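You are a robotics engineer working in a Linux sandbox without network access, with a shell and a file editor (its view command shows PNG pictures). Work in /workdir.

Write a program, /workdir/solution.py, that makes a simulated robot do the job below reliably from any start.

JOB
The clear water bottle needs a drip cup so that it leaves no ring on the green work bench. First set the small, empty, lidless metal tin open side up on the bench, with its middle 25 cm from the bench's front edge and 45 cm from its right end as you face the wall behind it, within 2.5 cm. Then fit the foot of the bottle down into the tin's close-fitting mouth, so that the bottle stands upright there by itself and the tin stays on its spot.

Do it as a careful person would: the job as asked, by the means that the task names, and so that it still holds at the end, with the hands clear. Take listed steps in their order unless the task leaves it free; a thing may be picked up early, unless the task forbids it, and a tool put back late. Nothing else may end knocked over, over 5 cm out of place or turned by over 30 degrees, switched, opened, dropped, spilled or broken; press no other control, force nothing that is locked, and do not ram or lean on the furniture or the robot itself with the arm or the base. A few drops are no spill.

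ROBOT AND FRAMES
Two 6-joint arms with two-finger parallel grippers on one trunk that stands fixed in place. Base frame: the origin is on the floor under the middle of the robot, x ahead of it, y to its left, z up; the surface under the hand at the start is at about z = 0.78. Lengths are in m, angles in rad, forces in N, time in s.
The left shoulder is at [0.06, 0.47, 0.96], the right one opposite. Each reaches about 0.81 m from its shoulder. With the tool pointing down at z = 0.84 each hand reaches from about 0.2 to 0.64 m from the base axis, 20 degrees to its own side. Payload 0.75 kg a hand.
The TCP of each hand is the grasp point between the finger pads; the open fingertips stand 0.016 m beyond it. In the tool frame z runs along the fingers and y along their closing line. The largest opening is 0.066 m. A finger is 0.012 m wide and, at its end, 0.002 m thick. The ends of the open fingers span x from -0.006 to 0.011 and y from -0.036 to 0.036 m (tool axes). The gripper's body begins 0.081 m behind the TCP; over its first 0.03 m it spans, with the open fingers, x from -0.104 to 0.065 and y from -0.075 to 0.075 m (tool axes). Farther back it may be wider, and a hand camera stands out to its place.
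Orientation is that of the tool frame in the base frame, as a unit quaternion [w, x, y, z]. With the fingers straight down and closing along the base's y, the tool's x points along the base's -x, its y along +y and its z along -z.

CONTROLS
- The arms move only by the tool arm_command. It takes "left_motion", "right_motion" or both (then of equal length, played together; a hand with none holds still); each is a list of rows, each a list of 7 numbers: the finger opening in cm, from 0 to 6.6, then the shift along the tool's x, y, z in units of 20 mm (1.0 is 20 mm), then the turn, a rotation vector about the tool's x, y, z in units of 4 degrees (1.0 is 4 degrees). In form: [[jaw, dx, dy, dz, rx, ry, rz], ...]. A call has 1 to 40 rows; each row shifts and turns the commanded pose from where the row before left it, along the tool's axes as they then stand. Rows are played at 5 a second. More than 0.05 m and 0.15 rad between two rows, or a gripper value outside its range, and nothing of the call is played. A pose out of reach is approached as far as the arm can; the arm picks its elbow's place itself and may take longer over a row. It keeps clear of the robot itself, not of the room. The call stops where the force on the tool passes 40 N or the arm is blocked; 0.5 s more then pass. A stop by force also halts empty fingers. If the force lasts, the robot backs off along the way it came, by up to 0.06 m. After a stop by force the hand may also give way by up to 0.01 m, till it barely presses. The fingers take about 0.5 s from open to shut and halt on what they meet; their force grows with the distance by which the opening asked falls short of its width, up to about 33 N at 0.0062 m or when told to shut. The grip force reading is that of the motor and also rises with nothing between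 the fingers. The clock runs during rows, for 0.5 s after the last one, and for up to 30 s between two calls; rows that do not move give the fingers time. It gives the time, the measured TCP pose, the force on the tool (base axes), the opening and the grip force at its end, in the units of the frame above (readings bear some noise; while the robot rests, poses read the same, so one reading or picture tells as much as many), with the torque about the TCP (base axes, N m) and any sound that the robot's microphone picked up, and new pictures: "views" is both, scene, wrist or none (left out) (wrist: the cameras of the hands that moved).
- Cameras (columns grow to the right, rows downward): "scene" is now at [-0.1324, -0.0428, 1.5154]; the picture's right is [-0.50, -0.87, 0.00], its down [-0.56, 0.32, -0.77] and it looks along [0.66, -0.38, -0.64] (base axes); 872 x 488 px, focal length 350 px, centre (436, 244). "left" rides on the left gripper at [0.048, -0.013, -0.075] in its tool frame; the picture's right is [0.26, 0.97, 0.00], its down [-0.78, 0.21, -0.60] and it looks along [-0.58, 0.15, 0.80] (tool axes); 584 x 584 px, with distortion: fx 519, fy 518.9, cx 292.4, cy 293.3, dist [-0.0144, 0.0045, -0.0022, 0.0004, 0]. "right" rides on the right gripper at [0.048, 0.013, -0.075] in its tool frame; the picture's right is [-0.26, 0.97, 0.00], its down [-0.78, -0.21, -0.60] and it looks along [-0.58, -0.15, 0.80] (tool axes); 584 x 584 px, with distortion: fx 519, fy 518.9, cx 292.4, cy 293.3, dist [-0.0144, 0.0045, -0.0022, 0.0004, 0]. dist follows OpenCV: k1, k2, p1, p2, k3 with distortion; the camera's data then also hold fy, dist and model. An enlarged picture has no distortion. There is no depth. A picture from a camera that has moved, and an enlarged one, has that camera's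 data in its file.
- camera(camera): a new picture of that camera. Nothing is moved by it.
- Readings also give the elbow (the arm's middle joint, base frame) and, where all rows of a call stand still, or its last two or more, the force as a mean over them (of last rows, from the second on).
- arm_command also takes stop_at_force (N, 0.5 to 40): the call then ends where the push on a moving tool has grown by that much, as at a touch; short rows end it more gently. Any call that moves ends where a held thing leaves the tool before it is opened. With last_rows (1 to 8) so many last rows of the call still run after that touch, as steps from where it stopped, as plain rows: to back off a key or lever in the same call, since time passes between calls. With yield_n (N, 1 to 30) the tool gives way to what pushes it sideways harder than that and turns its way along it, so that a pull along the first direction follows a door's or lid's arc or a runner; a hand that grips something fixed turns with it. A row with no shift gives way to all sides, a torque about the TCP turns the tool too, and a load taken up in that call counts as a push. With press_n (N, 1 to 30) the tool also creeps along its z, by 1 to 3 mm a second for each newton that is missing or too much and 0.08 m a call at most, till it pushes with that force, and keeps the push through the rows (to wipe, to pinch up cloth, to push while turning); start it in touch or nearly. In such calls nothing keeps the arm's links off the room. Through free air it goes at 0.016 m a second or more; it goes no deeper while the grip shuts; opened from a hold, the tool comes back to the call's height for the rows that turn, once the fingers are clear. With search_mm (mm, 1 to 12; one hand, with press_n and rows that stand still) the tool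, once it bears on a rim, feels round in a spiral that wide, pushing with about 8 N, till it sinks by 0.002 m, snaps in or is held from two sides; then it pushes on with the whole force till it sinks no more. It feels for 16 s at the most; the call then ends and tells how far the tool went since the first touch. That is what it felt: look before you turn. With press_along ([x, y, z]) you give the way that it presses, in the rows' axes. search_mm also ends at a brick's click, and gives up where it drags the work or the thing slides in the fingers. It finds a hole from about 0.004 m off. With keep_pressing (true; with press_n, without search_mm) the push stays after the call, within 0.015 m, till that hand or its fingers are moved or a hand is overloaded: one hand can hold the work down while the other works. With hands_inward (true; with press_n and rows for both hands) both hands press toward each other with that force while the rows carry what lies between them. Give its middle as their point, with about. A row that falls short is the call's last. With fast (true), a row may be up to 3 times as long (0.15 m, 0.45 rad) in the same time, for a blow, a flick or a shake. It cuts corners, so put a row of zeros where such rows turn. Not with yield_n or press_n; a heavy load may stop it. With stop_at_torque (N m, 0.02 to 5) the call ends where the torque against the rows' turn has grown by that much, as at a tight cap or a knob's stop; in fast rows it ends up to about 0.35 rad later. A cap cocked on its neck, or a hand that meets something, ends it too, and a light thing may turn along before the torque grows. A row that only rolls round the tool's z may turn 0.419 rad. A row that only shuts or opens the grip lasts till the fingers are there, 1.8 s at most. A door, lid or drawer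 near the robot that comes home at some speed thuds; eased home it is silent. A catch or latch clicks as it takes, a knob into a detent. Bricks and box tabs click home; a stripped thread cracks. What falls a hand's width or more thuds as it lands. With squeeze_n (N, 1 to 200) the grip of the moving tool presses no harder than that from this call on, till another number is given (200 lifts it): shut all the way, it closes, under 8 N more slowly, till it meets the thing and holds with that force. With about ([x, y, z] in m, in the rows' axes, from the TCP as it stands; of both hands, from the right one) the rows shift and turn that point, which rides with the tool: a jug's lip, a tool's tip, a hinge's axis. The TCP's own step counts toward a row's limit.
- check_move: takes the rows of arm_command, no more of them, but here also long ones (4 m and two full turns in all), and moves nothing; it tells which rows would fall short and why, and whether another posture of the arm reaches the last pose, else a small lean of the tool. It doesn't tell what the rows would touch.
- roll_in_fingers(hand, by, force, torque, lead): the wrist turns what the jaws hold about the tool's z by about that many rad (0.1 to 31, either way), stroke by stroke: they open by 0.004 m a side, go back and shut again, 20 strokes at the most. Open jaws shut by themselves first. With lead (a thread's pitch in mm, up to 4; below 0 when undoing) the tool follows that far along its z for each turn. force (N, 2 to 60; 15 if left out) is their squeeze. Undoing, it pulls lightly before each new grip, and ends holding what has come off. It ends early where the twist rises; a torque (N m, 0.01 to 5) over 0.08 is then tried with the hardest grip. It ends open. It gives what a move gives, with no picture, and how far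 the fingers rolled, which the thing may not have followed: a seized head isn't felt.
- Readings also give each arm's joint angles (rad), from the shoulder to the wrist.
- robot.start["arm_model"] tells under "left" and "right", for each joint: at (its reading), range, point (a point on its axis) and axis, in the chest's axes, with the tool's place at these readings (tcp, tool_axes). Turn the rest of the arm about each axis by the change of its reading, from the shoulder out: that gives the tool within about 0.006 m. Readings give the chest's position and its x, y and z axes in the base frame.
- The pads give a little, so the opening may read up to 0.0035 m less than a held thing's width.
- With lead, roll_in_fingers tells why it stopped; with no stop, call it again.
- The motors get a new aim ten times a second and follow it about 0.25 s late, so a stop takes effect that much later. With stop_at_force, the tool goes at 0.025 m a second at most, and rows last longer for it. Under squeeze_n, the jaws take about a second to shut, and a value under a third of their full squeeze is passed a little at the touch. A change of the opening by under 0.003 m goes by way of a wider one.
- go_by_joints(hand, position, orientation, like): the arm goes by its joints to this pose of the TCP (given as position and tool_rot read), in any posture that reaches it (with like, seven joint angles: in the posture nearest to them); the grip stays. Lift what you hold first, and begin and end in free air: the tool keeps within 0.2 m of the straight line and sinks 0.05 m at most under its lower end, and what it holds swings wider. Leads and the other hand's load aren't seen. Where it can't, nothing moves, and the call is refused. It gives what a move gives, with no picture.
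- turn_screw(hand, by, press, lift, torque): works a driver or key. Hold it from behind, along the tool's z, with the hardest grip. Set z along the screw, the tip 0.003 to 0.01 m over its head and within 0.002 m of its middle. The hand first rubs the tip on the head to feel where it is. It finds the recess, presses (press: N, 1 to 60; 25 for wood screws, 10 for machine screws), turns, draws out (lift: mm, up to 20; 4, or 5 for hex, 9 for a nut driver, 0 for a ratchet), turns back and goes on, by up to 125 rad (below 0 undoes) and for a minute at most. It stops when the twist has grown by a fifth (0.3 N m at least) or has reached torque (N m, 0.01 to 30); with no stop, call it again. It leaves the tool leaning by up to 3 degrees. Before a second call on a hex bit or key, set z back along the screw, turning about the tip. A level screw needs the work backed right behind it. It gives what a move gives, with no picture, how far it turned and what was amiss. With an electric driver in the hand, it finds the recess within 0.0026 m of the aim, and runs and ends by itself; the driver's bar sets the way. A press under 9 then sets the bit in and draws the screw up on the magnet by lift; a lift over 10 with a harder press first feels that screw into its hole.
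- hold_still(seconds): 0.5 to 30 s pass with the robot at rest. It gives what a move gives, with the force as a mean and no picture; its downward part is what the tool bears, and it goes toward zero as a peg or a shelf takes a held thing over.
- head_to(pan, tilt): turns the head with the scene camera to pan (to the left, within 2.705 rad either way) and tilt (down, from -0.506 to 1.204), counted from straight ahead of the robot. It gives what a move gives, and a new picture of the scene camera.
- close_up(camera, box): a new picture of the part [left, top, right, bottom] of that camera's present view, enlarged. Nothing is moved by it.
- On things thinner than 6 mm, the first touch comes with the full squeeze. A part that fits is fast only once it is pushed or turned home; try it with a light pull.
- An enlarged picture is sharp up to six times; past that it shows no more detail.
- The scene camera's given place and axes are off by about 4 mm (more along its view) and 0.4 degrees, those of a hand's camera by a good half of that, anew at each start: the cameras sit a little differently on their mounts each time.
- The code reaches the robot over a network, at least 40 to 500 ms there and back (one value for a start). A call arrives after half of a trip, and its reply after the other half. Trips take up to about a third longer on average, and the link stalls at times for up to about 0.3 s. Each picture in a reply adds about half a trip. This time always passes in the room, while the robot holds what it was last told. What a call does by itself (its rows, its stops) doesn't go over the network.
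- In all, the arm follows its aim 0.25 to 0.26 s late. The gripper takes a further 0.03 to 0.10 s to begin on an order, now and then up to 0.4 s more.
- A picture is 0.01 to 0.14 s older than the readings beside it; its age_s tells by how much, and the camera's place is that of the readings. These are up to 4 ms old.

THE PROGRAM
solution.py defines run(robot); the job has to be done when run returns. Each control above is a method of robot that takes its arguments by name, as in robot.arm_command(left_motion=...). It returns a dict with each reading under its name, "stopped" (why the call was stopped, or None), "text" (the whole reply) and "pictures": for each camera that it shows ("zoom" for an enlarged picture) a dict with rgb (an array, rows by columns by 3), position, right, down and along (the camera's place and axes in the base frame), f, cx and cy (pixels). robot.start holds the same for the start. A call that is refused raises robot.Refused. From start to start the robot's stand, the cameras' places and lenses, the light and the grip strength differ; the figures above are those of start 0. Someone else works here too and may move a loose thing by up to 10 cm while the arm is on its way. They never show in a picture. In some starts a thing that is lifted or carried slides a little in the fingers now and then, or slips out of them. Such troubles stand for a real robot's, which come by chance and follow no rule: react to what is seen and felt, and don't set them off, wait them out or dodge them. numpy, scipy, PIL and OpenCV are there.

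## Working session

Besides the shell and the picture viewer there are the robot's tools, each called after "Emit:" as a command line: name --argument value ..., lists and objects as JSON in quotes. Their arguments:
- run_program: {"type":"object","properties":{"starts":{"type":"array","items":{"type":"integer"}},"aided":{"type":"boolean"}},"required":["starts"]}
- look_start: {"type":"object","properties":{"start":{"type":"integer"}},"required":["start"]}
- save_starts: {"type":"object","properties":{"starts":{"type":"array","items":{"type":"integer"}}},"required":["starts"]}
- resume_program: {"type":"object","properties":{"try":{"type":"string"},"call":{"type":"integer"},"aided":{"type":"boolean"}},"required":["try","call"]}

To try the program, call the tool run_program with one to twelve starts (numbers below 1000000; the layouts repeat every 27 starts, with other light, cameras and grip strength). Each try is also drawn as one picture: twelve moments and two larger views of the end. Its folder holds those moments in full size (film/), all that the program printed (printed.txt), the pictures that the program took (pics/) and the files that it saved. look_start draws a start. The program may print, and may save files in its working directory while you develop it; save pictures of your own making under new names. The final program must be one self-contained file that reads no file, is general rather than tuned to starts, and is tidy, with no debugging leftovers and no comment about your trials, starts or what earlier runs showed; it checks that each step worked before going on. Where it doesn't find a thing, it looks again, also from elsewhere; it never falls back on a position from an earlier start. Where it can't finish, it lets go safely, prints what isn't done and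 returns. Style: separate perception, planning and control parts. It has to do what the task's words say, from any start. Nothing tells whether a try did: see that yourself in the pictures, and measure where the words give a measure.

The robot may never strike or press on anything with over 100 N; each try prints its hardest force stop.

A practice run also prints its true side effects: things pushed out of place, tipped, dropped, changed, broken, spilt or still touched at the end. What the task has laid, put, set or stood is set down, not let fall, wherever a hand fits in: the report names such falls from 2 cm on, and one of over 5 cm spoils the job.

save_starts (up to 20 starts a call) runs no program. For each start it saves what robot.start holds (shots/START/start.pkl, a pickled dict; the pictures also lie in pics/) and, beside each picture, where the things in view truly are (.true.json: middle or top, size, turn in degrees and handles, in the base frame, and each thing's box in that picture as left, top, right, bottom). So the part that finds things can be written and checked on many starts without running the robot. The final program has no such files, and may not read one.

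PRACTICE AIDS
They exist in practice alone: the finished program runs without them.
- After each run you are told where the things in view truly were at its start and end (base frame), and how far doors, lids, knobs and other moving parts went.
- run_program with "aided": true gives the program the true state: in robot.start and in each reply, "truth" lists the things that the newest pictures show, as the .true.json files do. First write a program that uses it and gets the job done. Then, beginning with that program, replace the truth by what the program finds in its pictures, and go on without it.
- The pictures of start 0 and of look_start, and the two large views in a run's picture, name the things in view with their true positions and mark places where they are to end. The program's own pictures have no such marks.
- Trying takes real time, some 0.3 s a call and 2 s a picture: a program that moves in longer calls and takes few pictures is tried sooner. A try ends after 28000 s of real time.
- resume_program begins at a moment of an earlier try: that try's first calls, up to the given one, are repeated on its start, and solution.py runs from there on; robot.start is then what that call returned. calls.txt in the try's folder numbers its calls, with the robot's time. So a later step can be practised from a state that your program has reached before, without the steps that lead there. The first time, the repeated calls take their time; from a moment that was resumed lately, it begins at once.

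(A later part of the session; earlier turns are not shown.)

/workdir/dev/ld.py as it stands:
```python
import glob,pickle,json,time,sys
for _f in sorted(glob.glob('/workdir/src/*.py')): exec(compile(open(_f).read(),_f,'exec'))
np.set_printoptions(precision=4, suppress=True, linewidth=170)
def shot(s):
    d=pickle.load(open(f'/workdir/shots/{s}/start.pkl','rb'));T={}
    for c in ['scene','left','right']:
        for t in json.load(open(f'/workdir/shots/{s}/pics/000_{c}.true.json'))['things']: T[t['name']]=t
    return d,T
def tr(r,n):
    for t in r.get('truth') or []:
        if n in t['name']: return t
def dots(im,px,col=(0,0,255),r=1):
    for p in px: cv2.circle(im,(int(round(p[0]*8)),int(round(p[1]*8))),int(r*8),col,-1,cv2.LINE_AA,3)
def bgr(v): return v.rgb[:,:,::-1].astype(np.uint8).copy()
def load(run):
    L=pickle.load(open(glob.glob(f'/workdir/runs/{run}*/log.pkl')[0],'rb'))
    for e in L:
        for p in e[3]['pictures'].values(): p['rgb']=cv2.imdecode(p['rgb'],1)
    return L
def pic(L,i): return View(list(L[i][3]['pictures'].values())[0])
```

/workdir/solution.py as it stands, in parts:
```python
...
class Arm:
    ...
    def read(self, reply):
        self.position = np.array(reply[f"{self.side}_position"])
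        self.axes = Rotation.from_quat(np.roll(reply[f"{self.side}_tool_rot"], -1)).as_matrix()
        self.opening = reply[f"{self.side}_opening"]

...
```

```bash
cd /workdir; sed -n '/^def run(robot)/,/development recorder/p' runs/016*/solution.py | head -34| cut -c1-250;  dev/tr 016 | cut -c1-330 | tail -22; python3 - <<'E'
exec(open('/workdir/dev/ld.py').read())
L=load('016')
for e in L:
    if 'press_n' in e[2]: print(e[2]['press_n'],e[3]['text'][:900],'\n')
E
```

```text
def run(robot):
    L,R,H=resumed(robot);H.zoom(np.array([.47,-.08,.9]),.15);show('begin')
    L0=np.array([[-3,-39,-16,-12,-2,-3],[3,2,3,0,2,3]])*1e-3;R.leads=L0.copy()
    S={};sg=1
    def say(tag):
        f,ax,tin=rel();pred=1e3*(R.position+R.axes@S['hold'].foot-S['mouth']);B=np.array([out,np.cross(UP,out),UP])
        note(tag,'pred',(B@pred).round(1),'true',np.round(1e3*B@f,1),'tilt',np.degrees(B@ax)[:2].round(1),'tin',np.round(1e3*B@(tin-tin0))[:2],T('used-up')['tilt'],'yaw',T('used-up')['yaw'],T('water bottle')['yaw'],R.opening,REC.last['right_contact_f
        return pred[2]
    def P(a,h,t):
        t=np.radians(t)*sg
        return pose_for_bottle(R.linkage,S['hold'],S['mouth']+1e-3*(sg*a*out+h*UP),A0,np.cos(t)*UP+np.sin(t)*out)
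    def path(*pts):
        rows=[]
        for a,b in zip(pts,pts[1:]): rows+=list(np.linspace(a[:3],b[:3],b[3]+1)[1:])
        return [P(*r) for r in rows]
    def fix():
        f,ax,tin=rel();S['hold']=Hold(R.axes.T@(-CAP_MIDDLE*ax),R.axes.T@ax);S['mouth']=R.position-CAP_MIDDLE*ax-f
    tin0=rel()[2];out=R.linkage.outward(tin0);A0=R.axes
    L.move(Pose(tin0-.11*L.linkage.outward(tin0)+.05*UP,.7))
    fix();R.nudge(P(0,10,0));R.nudge(P(-4,12,12));fix();R.nudge(P(-4,7,12));fix();say('above')
    R.glide(path((-4,7,12),(-4,0,12,6),(4,-1,12,8),(7,-6,12,8)));say('slid');L.look()
    def roll(deg,n,force):
        k=R.axes.T@np.cross(UP,out)*deg/4/n
        r=robot.arm_command(right_motion=[[0,0,0,0,*map(float,k)]]*n,press_n=force,press_along=list(map(float,R.axes.T@-UP)),about=list(map(float,S['hold'].foot)))
        R.read(r);note([l for l in r['text'].split('\n') if not l.startswith(('left','right_','chest','head','truth'))][:3]);say('roll %d %d'%(deg,force));L.look()
    roll(0,10,8);roll(0,10,20)
    for d in (-4,-4,-4,-4,-3,7): roll(d,8,20)


# ---- development recorder
def run(robot):
    global REC
    REC = Rec(robot)
    try: _run(REC)
#4 80.0 r N [0.472 -0.0818 1.0059] dq [-15 3 -42 47 -26 7] lead [-4 -3 -11 -2 -2 1] open 0.0277 33.1 F [-11.6, -8.6, -7.7] MISS [0.3 1.1 0.1]
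#5 83.0 r N [0.4986 -0.055 1.0024] dq [7 210 -410 409 12 -2] lead [-1 3 -16 2 -3 -2] open 0.0274 33.2 F [-14.7, -15.0, -9.8] MISS [-1.3 0.8 -0.9]
#6 84.1 r N [0.496 -0.0569 0.9953] dq [0 2 14 2 -1 -4] lead [0 2 -3 0 1 1] open 0.0274 33.5 F [-4.5, -3.3, -2.3] MISS [-1.1 -1.3 -3.1]
#6 above pred [-6.3 -1.6 3.9] true [-6.3 -1.6 3.9] tilt [12.1 0.6] tin [0. 0.] 0 yaw -102.0 -74.0 0.0274 [-4.5, -3.3, -2.3]
#7 89.1 r run/glide [0.506 -0.0475 0.9909] dq [-3 49 -62 3 -11 15] lead [1 5 -3 -18 0 -4] open 0.0274 32.9 F [-8.5, -8.3, 0.6] 
#7 slid pred [9.5 2.1 -0.9] true [-1.1 -0.7 -1.1] tilt [12. -0.1] tin [8. 2.] 2 yaw -102.0 -74.0 0.0274 [-8.5, -8.3, 0.6]
#9 ['time: 91.8', "right joints allow a turn about the tool's z of: [2.967, -2.967]"]
#9 roll 0 8 pred [21.2 1.2 -6.2] true [-2.3 1.5 -3.8] tilt [12.7 -1.3] tin [13. 2.] 0 yaw -101.0 -74.0 0.0274 [1.3, 0.4, 6.5]
#11 ['time: 94.4', "right joints allow a turn about the tool's z of: [2.967, -2.967]"]
#11 roll 0 20 pred [37.1 -1. -10.2] true [-2.9 -0.7 -4.2] tilt [14.2 -1.3] tin [13. 3.] 0 yaw -102.0 -74.0 0.0274 [13.7, 10.0, 19.0]
#13 ['time: 96.7', "right joints allow a turn about the tool's z of: [3.142, -2.967]"]
#13 roll -4 20 pred [40.8 -2.5 -9.7] true [-2.1 0.1 -4.7] tilt [10.3 -2.2] tin [12. 4.] 0 yaw -102.0 -74.0 0.0274 [13.2, 9.8, 20.6]
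#15 ['time: 98.9', "right joints allow a turn about the tool's z of: [3.142, -2.967]"]
#15 roll -4 20 pred [43.1 -2.4 -8.2] true [-1.8 1.5 -4.7] tilt [6.7 -1.8] tin [11. 4.] 0 yaw -101.0 -74.0 0.0274 [13.6, 9.4, 21.4]
#17 ['time: 101.2', "right joints allow a turn about the tool's z of: [3.142, -2.967]"]
#17 roll -4 20 pred [43.7 -1.5 -6. ] true [-1.6 1.5 -4.4] tilt [2.4 -1.5] tin [10. 4.] 0 yaw -101.0 -74.0 0.0274 [13.3, 7.0, 22.1]
#19 ['time: 103.4', "right joints allow a turn about the tool's z of: [3.491, -2.793]"]
#19 roll -4 20 pred [45.2 1. -1.6] true [-0.6 -0.7 -2.4] tilt [-1.6 -0.8] tin [8. 4.] 3 yaw -101.0 -74.0 0.0274 [14.0, 6.9, 19.5]
#21 ['time: 105.7', "right joints allow a turn about the tool's z of: [5.76, -0.873]"]
#21 roll -3 20 pred [42.6 0.3 2.2] true [-1.2 1.5 -1.1] tilt [-4.3 -2. ] tin [7. 3.] 5 yaw -103.0 -76.0 0.0274 [13.6, 2.7, 13.0]
#23 ['time: 108.0', "right joints allow a turn about the tool's z of: [3.316, -2.967]"]
#23 roll 7 20 pred [46.9 -1.4 -7.2] true [-1.5 0. -5.4] tilt [2.7 -1.1] tin [6. 4.] 0 yaw -100.0 -74.0 0.0274 [-8.5, -9.8, 20.6]
8 time: 91.8
left_position: [0.4046, 0.0111, 0.8517]
left_tool_rot: [0.31, 0.421, 0.838, -0.154]
left_contact_force: [-1.0, 1.7, 3.6]
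left_mean force: [-0.98, 2.96, 3.53]
left_moment: [0.09, 0.1, 0.02]
left_opening: 0.0658
left_grasp_force: 0.0
left_joint angles: [0.927, 0.543, 0.0, 1.682, 0.002, 0.209, -0.007]
left_elbow: [0.1842, 0.305, 1.186]
right_position: [0.5107, -0.0438, 0.9867]
right_tool_rot: [0.298, -0.353, 0.878, 0.128]
right_contact_force: [1.3, 0.4, 6.5]
right_mean force: [1.56, 0.65, 5.59]
right_moment: [-0.09, 0.17, 0.0]
right_opening: 0.0274
right_grasp_force: 33.4
right_joint angles: [0.75, 0.522, 0.0, 1.203, 0.035, 0.756, -0.031]
right_elbow: [0.207, -0.333, 1.1901]
right joints allow a turn about the tool's z of: [2.967, -2.967]
chest position: [-0.0, 0.0, 0.96]
chest axes: [[1.0, 0.0, 0.0], [0.0, 1.0, 0.0], [0.0, 0.0, 1.0]]
head pan, tilt: [-0.091, 0.846] 

20 time: 94.4
left_position: [0.404, 0.0109, 0.851]
left_tool_rot: [0.31, 0.421, 0.838, -0.154]
left_contact_force: [-1.1, 3.0, 2.7]
left_mean force: [-1.12, 2.83, 3.23]
left_moment: [0.05, 0.03, 0.05]
left_opening: 0.0658
left_grasp_force: 0.0
left_joint angles: [0.927, 0.545, 0.0, 1.682, 0.002, 0.209, -0.007]
left_elbow: [0.1842, 0.305, 1.186]
right_position: [0.515, -0.0429, 0.9845]
right_tool_rot: [0.324, -0.348, 0.869, 0.138]
right_contact_force: [13.7, 10.0, 19.0]
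right_mean force: [11.99, 9.54, 16.76]
right_moment: [-0.33, 0.46, 0.04]
right_opening: 0.0274
right_grasp_force: 33.0
right_joint angles: [0.745, 0.51, 0.0, 1.255, 0.042, 0.66, -0.04]
right_elbow: [0.2061, -0.335, 1.193]
right joints allow a turn about the tool's z of: [2.967, -2.967]
chest position: [-0.0001, 0.0, 0.96]
chest axes: [[1.0, 0.0, 0.0001], [0.0, 1.0, 0.0], [-0.0001, 0.0, 1.0]]
head pan, tilt: [-0.091, 0.846] 

20 time: 96.7
left_position: [0.4039, 0.0109, 0.8507]
left_tool_rot: [0.31, 0.421, 0.838, -0.154]
left_contact_force: [-1.2, 2.9, 3.0]
left_moment: [0.01, 0.06, 0.0]
left_opening: 0.0658
left_grasp_force: 0.0
left_joint angles: [0.927, 0.545, 0.0, 1.682, 0.002, 0.209, -0.007]
left_elbow: [0.1842, 0.305, 1.186]
right_position: [0.5074, -0.0524, 0.9862]
right_tool_rot: [0.357, -0.342, 0.856, 0.151]
right_contact_force: [13.2, 9.8, 20.6]
right_moment: [-0.32, 0.42, 0.01]
right_opening: 0.0274
right_grasp_force: 32.6
right_joint angles: [0.742, 0.436, 0.0, 1.408, 0.054, 0.504, -0.052]
right_elbow: [0.193, -0.3481, 1.2071]
right joints allow a turn about the tool's z of: [3.142, -2.967]
chest position: [-0.0001, 0.0, 0.96]
chest axes: [[1.0, 0.0, 0.0002], [0.0, 1.0, 0.0], [-0.0002, 0.0, 1.0]]
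head pan, tilt: [-0.091, 0.846] 

20 time: 98.9
left_position: [0.404, 0.0111, 0.8505]
left_tool_rot: [0.309, 0.421, 0.839, -0.154]
left_contact_force: [-1.0, 2.9, 1.5]
left_moment: [0.02, 0.04, 0.04]
left_opening: 0.0658
left_grasp_force: 0.1
left_joint angles: [0.927, 0.545, 0.0, 1.682, 0.002, 0.209, -0.007]
left_elbow: [0.1842, 0.305, 1.186]
right_position: [0.4968, -0.0603, 0.9878]
right_tool_rot: [0.389, -0.341, 0.84, 0.162]
right_contact_force: [13.6, 9.4, 21.4]
right_moment: [-0.3, 0.37, 0.02]
right_opening: 0.0274
right_grasp_force: 32.7
right_joint angles: [0.744, 0.368, 0.0, 1.548, 0.082, 0.356, -0.091]
right_elbow: [0.18, -0.3589, 1.218]
right joints allow a turn about the tool's z of: [3.142, -2.967]
chest position: [-0.0002, 0.0001, 0.96]
chest axes: [[1.0, 0.0, 0.0002], [0.0, 1.0, -0.0001], [-0.0002, 0.0001, 1.0]]
head pan, tilt: [-0.091, 0.846] 

20 time: 101.2
left_position: [0.4039, 0.0111, 0.8502]
left_tool_rot: [0.309, 0.422, 0.838, -0.154]
left_contact_force: [-0.9, 2.7, 2.0]
left_moment: [0.01, 0.06, 0.0]
left_opening: 0.0658
left_grasp_force: 0.1
left_joint angles: [0.927, 0.545, 0.0, 1.682, 0.002, 0.209, -0.007]
left_elbow: [0.1842, 0.305, 1.186]
right_position: [0.4848, -0.0698, 0.9888]
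right_tool_rot: [0.422, -0.334, 0.825, 0.173]
right_contact_force: [13.3, 7.0, 22.1]
right_moment: [-0.24, 0.26, 0.04]
right_opening: 0.0274
right_grasp_force: 33.0
right_joint angles: [0.749, 0.309, 0.0, 1.681, 0.098, 0.209, -0.106]
right_elbow: [0.168, -0.3691, 1.228]
right joints allow a turn about the tool's z of: [3.142, -2.967]
chest position: [-0.0002, 0.0001, 0.96]
chest axes: [[1.0, 0.0, 0.0002], [0.0, 1.0, -0.0001], [-0.0002, 0.0001, 1.0]]
head pan, tilt: [-0.091, 0.846] 

20 time: 103.4
left_position: [0.4038, 0.0112, 0.85]
left_tool_rot: [0.309, 0.422, 0.838, -0.154]
left_contact_force: [-1.2, 2.6, 2.1]
left_moment: [0.01, 0.06, 0.0]
left_opening: 0.0658
left_grasp_force: 0.0
left_joint angles: [0.929, 0.546, 0.0, 1.682, 0.002, 0.209, -0.007]
left_elbow: [0.1842, 0.305, 1.186]
right_position: [0.4739, -0.0783, 0.9909]
right_tool_rot: [0.451, -0.328, 0.808, 0.188]
right_contact_force: [14.0, 6.9, 19.5]
right_moment: [-0.34, 0.28, 0.18]
right_opening: 0.0274
right_grasp_force: 32.8
right_joint angles: [0.749, 0.258, 0.0, 1.796, 0.377, 0.072, -0.384]
right_elbow: [0.158, -0.3791, 1.235]
right joints allow a turn about the tool's z of: [3.491, -2.793]
chest position: [-0.0002, 0.0001, 0.96]
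chest axes: [[1.0, 0.0, 0.0003], [0.0, 1.0, -0.0001], [-0.0003, 0.0001, 1.0]]
head pan, tilt: [-0.091, 0.846] 

20 time: 105.7
left_position: [0.4035, 0.0109, 0.85]
left_tool_rot: [0.309, 0.422, 0.838, -0.154]
left_contact_force: [-1.1, 1.9, 2.0]
left_moment: [0.03, 0.06, -0.02]
left_opening: 0.0658
left_grasp_force: 0.0
left_joint angles: [0.929, 0.546, 0.0, 1.682, 0.002, 0.209, -0.007]
left_elbow: [0.184, 0.3052, 1.1852]
right_position: [0.4667, -0.0852, 0.9932]
right_tool_rot: [0.468, -0.315, 0.804, 0.189]
right_contact_force: [13.6, 2.7, 13.0]
right_moment: [0.17, 0.1, 0.14]
right_opening: 0.0274
right_grasp_force: 33.0
right_joint angles: [0.759, 0.225, 0.0, 1.862, 0.852, -0.003, -0.843]
right_elbow: [0.1509, -0.384, 1.2391]
right joints allow a turn about the tool's z of: [5.76, -0.873]
chest position: [-0.0003, 0.0001, 0.96]
chest axes: [[1.0, 0.0, 0.0004], [0.0, 1.0, -0.0002], [-0.0004, 0.0002, 1.0]]
head pan, tilt: [-0.091, 0.846] 

20 time: 108.0
left_position: [0.4035, 0.0109, 0.8498]
left_tool_rot: [0.309, 0.422, 0.838, -0.154]
left_contact_force: [-1.6, 1.9, 2.4]
left_moment: [0.02, 0.05, 0.03]
left_opening: 0.0658
left_grasp_force: 0.1
left_joint angles: [0.929, 0.546, 0.0, 1.682, 0.002, 0.209, -0.007]
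left_elbow: [0.184, 0.3052, 1.1852]
right_position: [0.4835, -0.0722, 0.9869]
right_tool_rot: [0.433, -0.329, 0.82, 0.179]
right_contact_force: [-8.5, -9.8, 20.6]
right_moment: [0.46, -0.42, -0.08]
right_opening: 0.0274
right_grasp_force: 33.2
right_joint angles: [0.747, 0.298, 0.0, 1.721, 0.145, 0.148, -0.148]
right_elbow: [0.167, -0.3711, 1.229]
right joints allow a turn about the tool's z of: [3.316, -2.967]
chest position: [-0.0002, 0.0001, 0.96]
chest axes: [[1.0, 0.0, 0.0003], [0.0, 1.0, -0.0001], [-0.0003, 0.0001, 1.0]]
head pan, tilt: [-0.091, 0.846] 
```

```bash
cd /workdir; ls; ls src dev runs; wc -l src/*.py dev/*.py
```

```text
dev
my
pics
runs
shots
solution.py
src
start0
dev:
base.py
calls.py
fine.py
ld.py
lib.py
mont.py
rec.py
state.py
state006.py
state006b.py
state024.py
state029.py
state2.py
tr
x1.py
x2.py
x3.py
x4.py
x5.py
x6.py
x7.py
x8.py
x9.py

runs:
002_start1
004_start0
005_start0
006_start0
007_start0
008_start0
009_start0
010_start0
011_start0
012_start0
013_start0
014_start0
015_start0
016_start0
017_start0
018_start0
019_start0
020_start0
021_start0
022_start0
023_start0
024_start0
025_start0
026_start0
027_start0
028_start0
029_start0
030_start0

src:
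a_head.py
b_bench.py
c_tin.py
d_bottle.py
e_plan.py
f_ctl.py
  122 src/a_head.py
   63 src/b_bench.py
   93 src/c_tin.py
  136 src/d_bottle.py
  130 src/e_plan.py
  131 src/f_ctl.py
   40 dev/base.py
    6 dev/calls.py
   27 dev/fine.py
   20 dev/ld.py
   41 dev/lib.py
    8 dev/mont.py
   43 dev/rec.py
   28 dev/state.py
   18 dev/state006.py
   18 dev/state006b.py
   19 dev/state024.py
   19 dev/state029.py
   14 dev/state2.py
   29 dev/x1.py
   55 dev/x2.py
   76 dev/x3.py
   33 dev/x4.py
   13 dev/x5.py
   24 dev/x6.py
   28 dev/x7.py
   23 dev/x8.py
   21 dev/x9.py
 1278 total
```

```bash
cd /workdir; cat src/a_head.py src/b_bench.py src/c_tin.py
```

```text
"""Set the empty tin on its spot on the bench, then stand the water bottle in it.

Parts: geometry, perception (pictures to poses), planning (poses to hand poses),
control (hand poses to robot calls) and the job, which ties them together.
"""
from dataclasses import astuple, dataclass, replace

import cv2
import numpy as np
from scipy.ndimage import gaussian_filter1d, map_coordinates
from scipy.optimize import least_squares
from scipy.spatial.transform import Rotation

# The job's measures (m).
BENCH_Z = 0.78
SPOT_FROM_FRONT = 0.25
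SPOT_FROM_RIGHT = 0.45
SPOT_TOLERANCE = 0.025

# The shapes of the two things (m).
TIN_RADIUS = 0.0343
TIN_HEIGHT = 0.018
RIM_Z = BENCH_Z + TIN_HEIGHT
BOTTLE_RADIUS = 0.032
BOTTLE_HEIGHT = 0.216
CAP_RADIUS = 0.016
CAP_HEIGHT = 0.018
CAP_MIDDLE = BOTTLE_HEIGHT - CAP_HEIGHT / 2

UP = np.array([0.0, 0.0, 1.0])


# ---------------------------------------------------------------- geometry

def norm(vector):
    return float(np.linalg.norm(vector))


def unit(vector):
    return np.asarray(vector, float) / norm(vector)


def level(vector):
    """The horizontal part of a vector."""
    return np.array([vector[0], vector[1], 0.0])


def at_height(point, z):
    return np.array([point[0], point[1], z])


def angle_between(a, b):
    return float(np.arctan2(norm(np.cross(a, b)), np.dot(a, b)))


def turn_onto(a, b):
    """The smallest rotation that takes direction a to direction b."""
    return Rotation.align_vectors([b], [a])[0].as_matrix()


def cross_axes(axis):
    """Two unit vectors square to the axis and to each other."""
    first = unit(np.cross(np.eye(3)[np.argmin(np.abs(axis))], axis))
    return np.array([first, np.cross(axis, first)])


def circle(centre, axis, radius, count=72):
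    angles = np.linspace(0, 2 * np.pi, count, endpoint=False)
    return centre + radius * np.c_[np.cos(angles), np.sin(angles)] @ cross_axes(axis)


class View:
    """A picture, freed of distortion, with its pinhole camera."""

    def __init__(self, picture):
        self.origin = np.array(picture["position"], float)
        u, _, vt = np.linalg.svd(np.array([picture[k] for k in ("right", "down", "along")], float))
        self.axes = u @ vt
        self.focal = float(picture["f"])
        self.centre = np.array([picture["cx"], picture["cy"]], float) - 0.5
        rgb = np.ascontiguousarray(picture["rgb"], np.uint8)
        if picture.get("dist") is not None:
            matrix = np.diag([self.focal, self.focal, 1.0])
            matrix[:2, 2] = self.centre
            rgb = cv2.undistort(rgb, matrix, np.array(picture["dist"], float))
        self.rgb = rgb.astype(np.float32)
        self.size = np.array(rgb.shape[1::-1])

    def correct(self, turn, point, to):
        """Turn the camera about a point, then shift it so that this point comes to lie at `to`."""
        self.origin, self.axes = to + turn @ (self.origin - point), self.axes @ turn.T
        return self

    def project(self, points):
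        local = (np.asarray(points) - self.origin) @ self.axes.T
        return self.centre + self.focal * local[..., :2] / np.maximum(local[..., 2:], 1e-3)

    def rays(self, pixels):
        flat = (np.asarray(pixels, float) - self.centre) / self.focal
        return flat @ self.axes[:2] + self.axes[2]

    def on_plane(self, pixels, z):
        rays = self.rays(pixels)
        return self.origin + rays * (z - self.origin[2]) / rays[..., 2:]

    def pixels_per_metre(self, point):
        return self.focal / max((point - self.origin) @ self.axes[2], 0.03)

    def shows(self, pixels, margin=3):
        return np.all((pixels >= margin) & (pixels <= self.size - 1 - margin), axis=-1)

    def from_above(self, image, corner, cell, shape):
        """The image laid on a level grid (rows along x, columns along y), and where it is seen."""
        rows, columns = np.indices(shape)
        points = corner + cell * np.dstack([rows, columns, np.zeros(shape)])
        pixels = self.project(points).clip(-1e4, 1e4).astype(np.float32)
        return cv2.remap(image, pixels, None, cv2.INTER_LINEAR), self.shows(pixels)


def sample(image, pixels):
    return map_coordinates(image, [pixels[..., 1], pixels[..., 0]], order=1, mode="nearest")


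# ---------------------------------------------------------------- perception: the bench

MAP_CORNER = np.array([0.05, -0.95, BENCH_Z])
MAP_CELL = 0.002
MAP_SHAPE = (500, 900)


@dataclass
class Bench:
    """The top's front right corner and its directions to the back and to the left."""
    corner: np.ndarray
    back: np.ndarray
    left: np.ndarray

    def measures(self, point):
        """A point's distances from the front edge and from the right end."""
        return np.array([(point - self.corner) @ self.back, (point - self.corner) @ self.left])

    def holds(self, point):
        return bool(np.all(self.measures(point) > 0.01))


def green_top(view):
    """The map cells that show the bare green top. Its hue is taken from the picture itself."""
    rgb, seen = view.from_above(cv2.GaussianBlur(view.rgb, (0, 0), 0.8), MAP_CORNER, MAP_CELL, MAP_SHAPE)
    logs = np.log(rgb + 8)
    green = cv2.medianBlur(logs[..., 1] - 0.62 * logs[..., 0] - 0.38 * logs[..., 2], 5)
    dull, vivid = np.percentile(green[seen], [30, 88])
    mask = seen & (green >= (dull + vivid) / 2)
    yellow = logs[..., 0] - logs[..., 2]
    mask &= yellow < np.median(yellow[mask]) + 0.3
    mask = cv2.morphologyEx(np.uint8(mask), cv2.MORPH_OPEN, np.ones((5, 5), np.uint8))
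    count, labels, stats, _ = cv2.connectedComponentsWithStats(mask)
    return (labels == 1 + stats[1:, cv2.CC_STAT_AREA].argmax() if count > 1 else mask > 0), seen


def first_edge(mask, seen):
    """The line row = slope * column + offset along which the mask begins, or None."""
    rows = mask.argmax(axis=0)
    columns = np.flatnonzero((rows > 5) & seen[np.maximum(rows - 5, 0), np.arange(mask.shape[1])])
    if len(columns) < 60:
        return None
    rows = rows[columns] - 0.5
    votes = [(np.abs(rest - offset) < 1.5)
             for rest in (rows - slope * columns for slope in np.linspace(-0.3, 0.3, 61)) for offset in rest[::6]]
    on_line = max(votes, key=np.sum)
    for _ in range(3):
        if on_line.sum() < 60:
            return None
        line = np.polyfit(columns[on_line], rows[on_line], 1)
        on_line = np.abs(np.polyval(line, columns) - rows) < 1.5
    return line


def find_bench(view):
    mask, seen = green_top(view)
    front, end = first_edge(mask, seen), first_edge(mask.T, seen.T)
    if front is None or end is None or abs(front[0] + end[0]) > 0.05:
        return None
    row, column = np.linalg.solve([[1, -front[0]], [-end[0], 1]], [front[1], end[1]])
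    return Bench(MAP_CORNER + MAP_CELL * np.array([row, column, 0]), unit([1, -front[0], 0]), unit([-end[0], 1, 0]))


# ---------------------------------------------------------------- perception: the tin

@dataclass
class Rim:
    """The tin's mouth: its middle, its axis and the share of it that was seen."""
    centre: np.ndarray
    axis: np.ndarray
    seen: float


def bright_lines(view, near):
    """How far each pixel stands out as part of a line as thin as the tin's bright rim."""
    grey = np.log(cv2.GaussianBlur(view.rgb.mean(axis=2), (0, 0), 0.8) + 20)
    width = 2 * int(np.clip(0.0012 * view.pixels_per_metre(near), 3, 7)) + 3
    return cv2.morphologyEx(grey, cv2.MORPH_TOPHAT, cv2.getStructuringElement(cv2.MORPH_ELLIPSE, (width, width)))


def ring_candidates(view, lines, near, reach, doubt, count=3):
    """Likely rims as rings of pixels. `doubt` is how far (rad) the camera may be turned from its reading."""
    cell, half = 0.001, int(1.45 * TIN_RADIUS / 0.001)
    side = 2 * (int(reach / cell) + half) + 1
    corner = at_height(near - cell * (side // 2), near[2])
    spread = cv2.dilate(np.clip(lines - 0.04, 0, 0.15), np.ones((2, 2), np.uint8))
    flat = cv2.GaussianBlur(view.from_above(spread, corner, cell, (side, side))[0], (0, 0), 1.0)
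    ahead = unit(level(near - view.origin))[:2]
    frame = np.array([ahead, [-ahead[1], ahead[0]]])
    ring = circle(np.zeros(3), UP, TIN_RADIUS / cell)[:, :2]
    found = []
    for width in 1 + doubt * np.linspace(-1.5, 1.5, 7 if doubt > 0.03 else 1):
        for depth in 1 + doubt * np.linspace(-2, 2, 7 if doubt > 0.03 else 1):
            for skew in doubt * np.linspace(-1, 1, 3 if doubt > 0.03 else 1):
                shape = width * ring @ np.array([[depth, 0], [skew, 1]]) @ frame
                template = np.zeros((2 * half + 1, 2 * half + 1), np.float32)
                for scale, weight in ((1.2, -0.5), (0.8, -0.5), (1.0, 1.0)):
                    cv2.polylines(template, [np.int32(np.round(scale * shape[:, ::-1] + half))], True, weight)
                match = cv2.matchTemplate(flat, template / template.clip(0).sum(), cv2.TM_CCORR)
                for _ in range(count):
                    _, score, _, place = cv2.minMaxLoc(match)
                    found.append((score, shape + place[::-1] + half))
                    cv2.circle(match, place, 15, -1.0, -1)
    rings = []
    for _, shape in sorted(found, key=lambda item: -item[0]):
        if len(rings) < count and all(norm((shape - other).mean(axis=0)) > 8 for other in rings):
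            rings.append(shape)
    return [view.project(corner + cell * np.c_[shape, np.zeros(len(shape))]) for shape in rings]


def ring_normals(pixels):
    along = np.roll(pixels, -1, axis=0) - np.roll(pixels, 1, axis=0)
    return along[:, ::-1] * [1, -1] / np.linalg.norm(along, axis=1, keepdims=True)


def fit_circle(view, pixels, rim, z, doubt):
    """The pose of the rim, about level at height z, that passes through these pixels, and each pixel's miss (m)."""
    rays = view.rays(pixels)

    def misses(x):
        axis = unit([x[3], x[4], 1])
        hits = view.origin + rays * ((x[:3] - view.origin) @ axis / (rays @ axis))[:, None]
        return np.linalg.norm(hits - x[:3], axis=1) - TIN_RADIUS

    x = least_squares(lambda x: np.r_[misses(x) / 0.0003, x[3:] / doubt, (x[2] - z) / doubt],
                      np.r_[rim.centre, rim.axis[:2] / rim.axis[2]], loss="soft_l1", x_scale=0.01).x
    return Rim(x[:3], unit([x[3], x[4], 1]), rim.seen), np.abs(misses(x))


def snap_rim(view, lines, ring, z, doubt):
    """Draw a rough ring of pixels onto the bright line nearby."""
    rim, _ = fit_circle(view, ring, Rim(view.on_plane(ring, z).mean(axis=0), UP, 0.0), z, doubt)
    for reach in (0.003, 0.0018, 0.0012):
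        pixels = view.project(circle(rim.centre, rim.axis, TIN_RADIUS, 90))
        steps = np.linspace(-1, 1, 41) * max(reach * view.pixels_per_metre(rim.centre), 2.5)
        probes = pixels[:, None] + steps[:, None] * ring_normals(pixels)[:, None]
        values = gaussian_filter1d(sample(lines, probes), 0.7 / (steps[1] - steps[0]), axis=1, mode="nearest")
        peaks = probes[np.arange(len(pixels)), values.argmax(axis=1)]
        good = (values.max(axis=1) > np.maximum(values[:, 0], values[:, -1]) + 0.04) & view.shows(peaks)
        if good.sum() < 15:
            return replace(rim, seen=0.0)
        rim, misses = fit_circle(view, peaks[good], rim, z, doubt)
        rim.seen = np.sum(misses < max(0.0005, 0.8 / view.pixels_per_metre(rim.centre))) / len(pixels)
    return rim


def find_rims(view, near, reach, doubt=0.01, least_seen=0.55):
    """Rims of the tin's size within `reach` of a point, the best first."""
    lines = bright_lines(view, near)
    rims = [snap_rim(view, lines, ring, near[2], doubt) for ring in ring_candidates(view, lines, near, reach, doubt)]
    slack = 0.03 + 2 * doubt * norm(level(near - view.origin))
    rims = [rim for rim in rims if rim.seen >= least_seen and abs(rim.centre[2] - near[2]) < slack
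            and angle_between(rim.axis, UP) < 0.08 + 2 * doubt]
    return sorted(rims, key=lambda rim: -rim.seen)
```

```bash
cd /workdir; cat src/d_bottle.py src/e_plan.py
```

```text
# ---------------------------------------------------------------- perception: the bottle

# The bottle's two convex parts, each as (radius, height above the foot).
BODY_PROFILE = ((0.027, 0.0), (0.030, 0.004), (0.0318, 0.012), (0.0322, 0.115), (0.0313, 0.138), (0.0125, 0.191))
SHOULDER_TOP = 0.175
CAP_PROFILE = ((CAP_RADIUS, BOTTLE_HEIGHT - CAP_HEIGHT), (CAP_RADIUS - 0.0005, BOTTLE_HEIGHT - 0.0005))


@dataclass
class Bottle:
    """The middle of the bottle's foot, its axis and the share of its outline that was seen."""
    foot: np.ndarray
    axis: np.ndarray
    seen: float = 0.0

    def point(self, height):
        return self.foot + height * self.axis

    @property
    def cap(self):
        return self.point(CAP_MIDDLE)

    @property
    def tilt(self):
        return angle_between(self.axis, UP)


def paleness(view):
    return np.log(cv2.GaussianBlur(view.rgb[..., 1:].mean(axis=2), (0, 0), 0.8) + 40)


def yellowness(view):
    red, green, blue = np.moveaxis(cv2.GaussianBlur(view.rgb, (0, 0), 0.8), 2, 0)
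    return np.maximum(np.minimum(red, green) - blue - 0.5 * np.abs(red - green), 0) / 150


def outline(view, bottle, profile, count):
    """Points on one part's silhouette, in space, with their outward normals in the picture."""
    points = np.vstack([circle(bottle.point(height), bottle.axis, radius) for radius, height in profile])
    hull = cv2.convexHull(np.float32(view.project(points)), returnPoints=False)[:, 0]
    points = points[np.r_[hull, hull[0]]]
    lengths = np.r_[0, np.cumsum(np.linalg.norm(np.diff(points, axis=0), axis=1))]
    stations = np.linspace(0, lengths[-1], count, endpoint=False)
    points = np.column_stack([np.interp(stations, lengths, column) for column in points.T])
    pixels = view.project(points)
    normals = ring_normals(pixels)
    return points, normals * np.sign(np.sum(normals * (pixels - pixels.mean(axis=0))))


def edges_near(view, image, points, normals, reach):
    """For each outline point, the strongest outward fall of the image within reach (m), and its size."""
    span = np.ceil(max(reach * view.pixels_per_metre(points.mean(axis=0)), 2.0)) + 3
    steps = np.arange(-span, span + 0.1, 0.25)
    probes = view.project(points)[:, None] + steps[:, None] * normals[:, None]
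    falls = -gaussian_filter1d(sample(image, probes), 4.0, axis=1, order=1, mode="nearest") * 16
    falls[:, np.abs(steps) > span - 3] = 0
    falls[~view.shows(probes)] = 0
    return probes[np.arange(len(points)), falls.argmax(axis=1)], falls.max(axis=1)


def fit_bottle(views, guess, reach, body=True, cap=True, height_doubt=0.02, tilt_doubt=0.2, hidden=-1.0):
    """Draw a guessed bottle onto its edges in one or more views. Its lowest `hidden` metres are left out."""
    parts = [(view, paleness(view), BODY_PROFILE, 160) for view in views if body]
    parts += [(view, yellowness(view), CAP_PROFILE, 50) for view in views if cap]
    bottle = guess

    def moved(x, points):
        return Rotation.from_rotvec(x[3:] @ cross_axes(bottle.axis)).apply(points - pivot) + pivot + x[:3]

    def misses(x):
        return np.concatenate([np.sum((view.project(moved(x, points)) - edges) * normals, axis=1)
                               / view.pixels_per_metre(pivot) for view, points, normals, edges in matches])

    def costs(x):
        foot, top = moved(x, np.array([bottle.foot, bottle.point(1.0)]))
        scaled = misses(x) / max(0.0004, reach / 8)
        return np.r_[np.sign(scaled) * np.sqrt(np.log1p(scaled ** 2)),
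                     (foot[2] - guess.foot[2]) / height_doubt, (top - foot - guess.axis) / tilt_doubt]

    for reach in np.maximum(reach * np.array([1, 0.6, 0.3, 0.1, 0]), 0.0015):
        pivot = bottle.point(BOTTLE_HEIGHT / 3) if body else bottle.cap
        matches, expected = [], 0
        for view, image, profile, count in parts:
            points, normals = outline(view, bottle, profile, count)
            heights = (points - bottle.foot) @ bottle.axis
            wanted = view.shows(view.project(points)) & (heights > hidden)
            if profile is BODY_PROFILE:
                wanted &= heights < SHOULDER_TOP
            edges, falls = edges_near(view, image, points, normals, reach)
            good = wanted & (falls > 0.08)
            matches.append((view, points[good], normals[good], edges[good]))
            expected += wanted.sum()
        if sum(len(match[1]) for match in matches) < 20:
            return replace(bottle, seen=0.0)
        x = least_squares(costs, np.zeros(5), x_scale=[0.002] * 3 + [0.02] * 2, max_nfev=40).x
        seen = np.sum(np.abs(misses(x)) < 0.001) / expected
        foot, top = moved(x, np.array([bottle.foot, bottle.point(1.0)]))
        bottle = Bottle(foot, top - foot, seen)
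    return bottle


def yellow_spots(view, least_width):
    """Middle and width (pixels) of each compact yellow patch."""
    yellow, spots = yellowness(view), []
    for threshold in (0.3, 0.45, 0.2):
        mask = np.uint8(yellow > threshold)
        kernel = np.ones((max(3, int(least_width / 6)),) * 2, np.uint8)
        mask = cv2.morphologyEx(cv2.morphologyEx(mask, cv2.MORPH_CLOSE, kernel), cv2.MORPH_OPEN, kernel)
        for contour in cv2.findContours(mask, cv2.RETR_EXTERNAL, cv2.CHAIN_APPROX_NONE)[0]:
            middle, sides, _ = cv2.minAreaRect(contour)
            compact = cv2.contourArea(contour) > 0.35 * max(sides) ** 2
            if compact and max(sides) > least_width and all(norm(middle - m) > w / 4 for m, w in spots):
                spots.append((np.array(middle), max(sides)))
    return spots


def find_cap(view, expected):
    """The bottle as told by its cap alone, in a near view from a hand, or None."""
    fits = []
    for middle, width in yellow_spots(view, 40):
        centre = view.origin + view.rays(middle) * view.focal * 2.1 * CAP_RADIUS / width
        if norm(centre - expected.cap) < 0.15:
            guess = Bottle(centre - CAP_MIDDLE * expected.axis, expected.axis)
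            fits.append(fit_bottle([view], guess, 0.004, body=False, height_doubt=1.0, tilt_doubt=0.08))
    return max((fit for fit in fits if fit.seen > 0.7), key=lambda fit: fit.seen, default=None)


def find_standing_bottle(view, bench):
    fits = []
    for middle, width in yellow_spots(view, 6):
        cap = view.on_plane(middle, BENCH_Z + CAP_MIDDLE)
        if bench.holds(cap) and 1.4 < width / view.pixels_per_metre(cap) / CAP_RADIUS < 3.2:
            fits.append(fit_bottle([view], Bottle(at_height(cap, BENCH_Z), UP), 0.012, height_doubt=0.001, tilt_doubt=0.01))
    return max((fit for fit in fits if fit.seen > 0.55), key=lambda fit: fit.seen, default=None)


# ---------------------------------------------------------------- planning

@dataclass
class Pose:
    """A hand pose, its angles counted from the upright plane through the shoulder and the hand.

    lean: of the fingers, from straight down away from the shoulder. roll: about the fingers.
    swing: of the fingers out of that plane; while it is zero the forearm need not roll.
    """
    position: np.ndarray
    lean: float
    roll: float = 0.0
    swing: float = 0.0

    def shifted(self, by):
        return replace(self, position=self.position + by)

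    def toward(self, other, share):
        return Pose(*(a + share * (b - a) for a, b in zip(astuple(self), astuple(other))))


class Linkage:
    """One arm's geometry. Its joints here are waist, shoulder, elbow and the hand's pitch, swing and roll."""

    def __init__(self, start, side):
        model = start["arm_model"][side]
        points = np.array(model["point"])
        self.shoulder = np.array(start["chest position"]) + points[1] @ np.array(start["chest axes"])
        self.upper, self.fore = norm(points[3] - points[1]), norm(points[5] - points[3])
        self.hand = norm(points[5] - model["tcp"])

    def outward(self, point):
        return unit(level(point - self.shoulder))

    def plane(self, point):
        out = self.outward(point)
        return Rotation.from_euler("Z", np.arctan2(out[1], out[0]))

    def axes(self, pose):
        """The tool's x, y and z as the columns of a matrix."""
        turn = Rotation.from_euler("YXZ", [np.pi - pose.lean, pose.swing, pose.roll])
        return (self.plane(pose.position) * turn).as_matrix()

    def pose_at(self, position, axes):
        slope, swing, roll = (self.plane(position).inv() * Rotation.from_matrix(axes)).as_euler("YXZ")
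        return Pose(position, np.pi - slope % (2 * np.pi), roll, swing)

    def wrist(self, pose):
        return pose.position - self.hand * self.axes(pose)[:, 2]

    def reaches(self, pose, spare=0.025):
        return norm(self.wrist(pose) - self.shoulder) < self.upper + self.fore - spare

    def joints(self, pose):
        wrist = self.wrist(pose) - self.shoulder
        waist = np.arctan2(wrist[1], wrist[0])
        elbow = np.arccos(np.clip((wrist @ wrist - self.upper ** 2 - self.fore ** 2)
                                  / (2 * self.upper * self.fore), -1, 0.995))
        upper = (np.arctan2(norm(wrist[:2]), wrist[2])
                 - np.arctan2(self.fore * np.sin(elbow), self.upper + self.fore * np.cos(elbow)))
        hand = Rotation.from_euler("ZY", [waist, upper + elbow]).inv() * Rotation.from_matrix(self.axes(pose))
        return np.r_[waist, upper, elbow, hand.as_euler("YXZ")]

    def pose_of(self, joints):
        upper = Rotation.from_euler("ZY", joints[:2])
        fore = upper * Rotation.from_euler("Y", joints[2])
        hand = fore * Rotation.from_euler("YXZ", joints[3:])
        position = self.shoulder + upper.apply(self.upper * UP) + fore.apply(self.fore * UP) + hand.apply(self.hand * UP)
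        return self.pose_at(position, hand.as_matrix())

    def torques(self, pose, force):
        """The joint torques with which the hand pushes with this force."""
        joints = self.joints(pose)
        moved = [self.pose_of(joints + step).position for step in 1e-4 * np.eye(6)]
        return (moved - self.pose_of(joints).position) @ force / 1e-4

    def lean_for(self, points, least, most):
        """The least lean with which the hand reaches all the points, or None."""
        return next((lean for lean in np.arange(least, most, 0.02)
                     if all(self.reaches(Pose(point, lean)) for point in points)), None)

    def drawn_back(self, pose, distance):
        return pose.shifted(-distance * self.axes(pose)[:, 2])

    def rest_pose(self):
        """High and to the side, where the arm hides nothing from the head."""
        return Pose(self.shoulder + [0.27, 0.0, 0.26], 0.5)


def with_level_jaws(linkage, pose, error):
    """The pose, rolled so that the jaws truly close along a level line. `error` turns read axes into true ones."""
    rolls = np.linspace(-0.25, 0.25, 101)
    return min((replace(pose, roll=roll) for roll in rolls), key=lambda p: abs((error @ linkage.axes(p))[2, 1]))


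def rim_grasp(linkage, mouth, lean, error):
    """The pose that pinches the tin's wall on the side away from the head, the fingertips just off its floor."""
    pose = with_level_jaws(linkage, Pose(mouth, lean), error)
    for _ in range(3):
        axes = error @ linkage.axes(pose)
        wall = mouth + TIN_RADIUS * np.sign(axes[0, 1]) * axes[:, 1]
        pad, corner = axes @ [0.002, 0.0, 0.010], axes @ [0.006, 0.0, 0.016]
        pose.position = at_height(wall - pad, mouth[2] - TIN_HEIGHT + 0.005 - corner[2])
    return pose


def cap_grasp(linkage, cap, lean, error):
    return with_level_jaws(linkage, Pose(cap - 0.002 * UP, lean), error)


def watching_pose(linkage, mouth):
    """A pose from which the hand's camera sees the tin from the side, across the head's line of sight."""
    side = np.sign(linkage.shoulder[1])
    position = mouth + [-0.04, side * 0.16, 0.08]
    return Pose(position, linkage.lean_for([position], 0.3, 0.9), side * 0.3)


@dataclass
class Hold:
    """Where the bottle's foot and axis lie in the tool's frame."""
    foot: np.ndarray
    axis: np.ndarray


def pose_for_bottle(linkage, hold, foot, near, axis=UP):
    """The hand pose, turned least from the axes `near`, that gives the held bottle this foot and axis."""
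    axes = turn_onto(near @ hold.axis, axis) @ near
    return linkage.pose_at(foot - axes @ hold.foot, axes)
```

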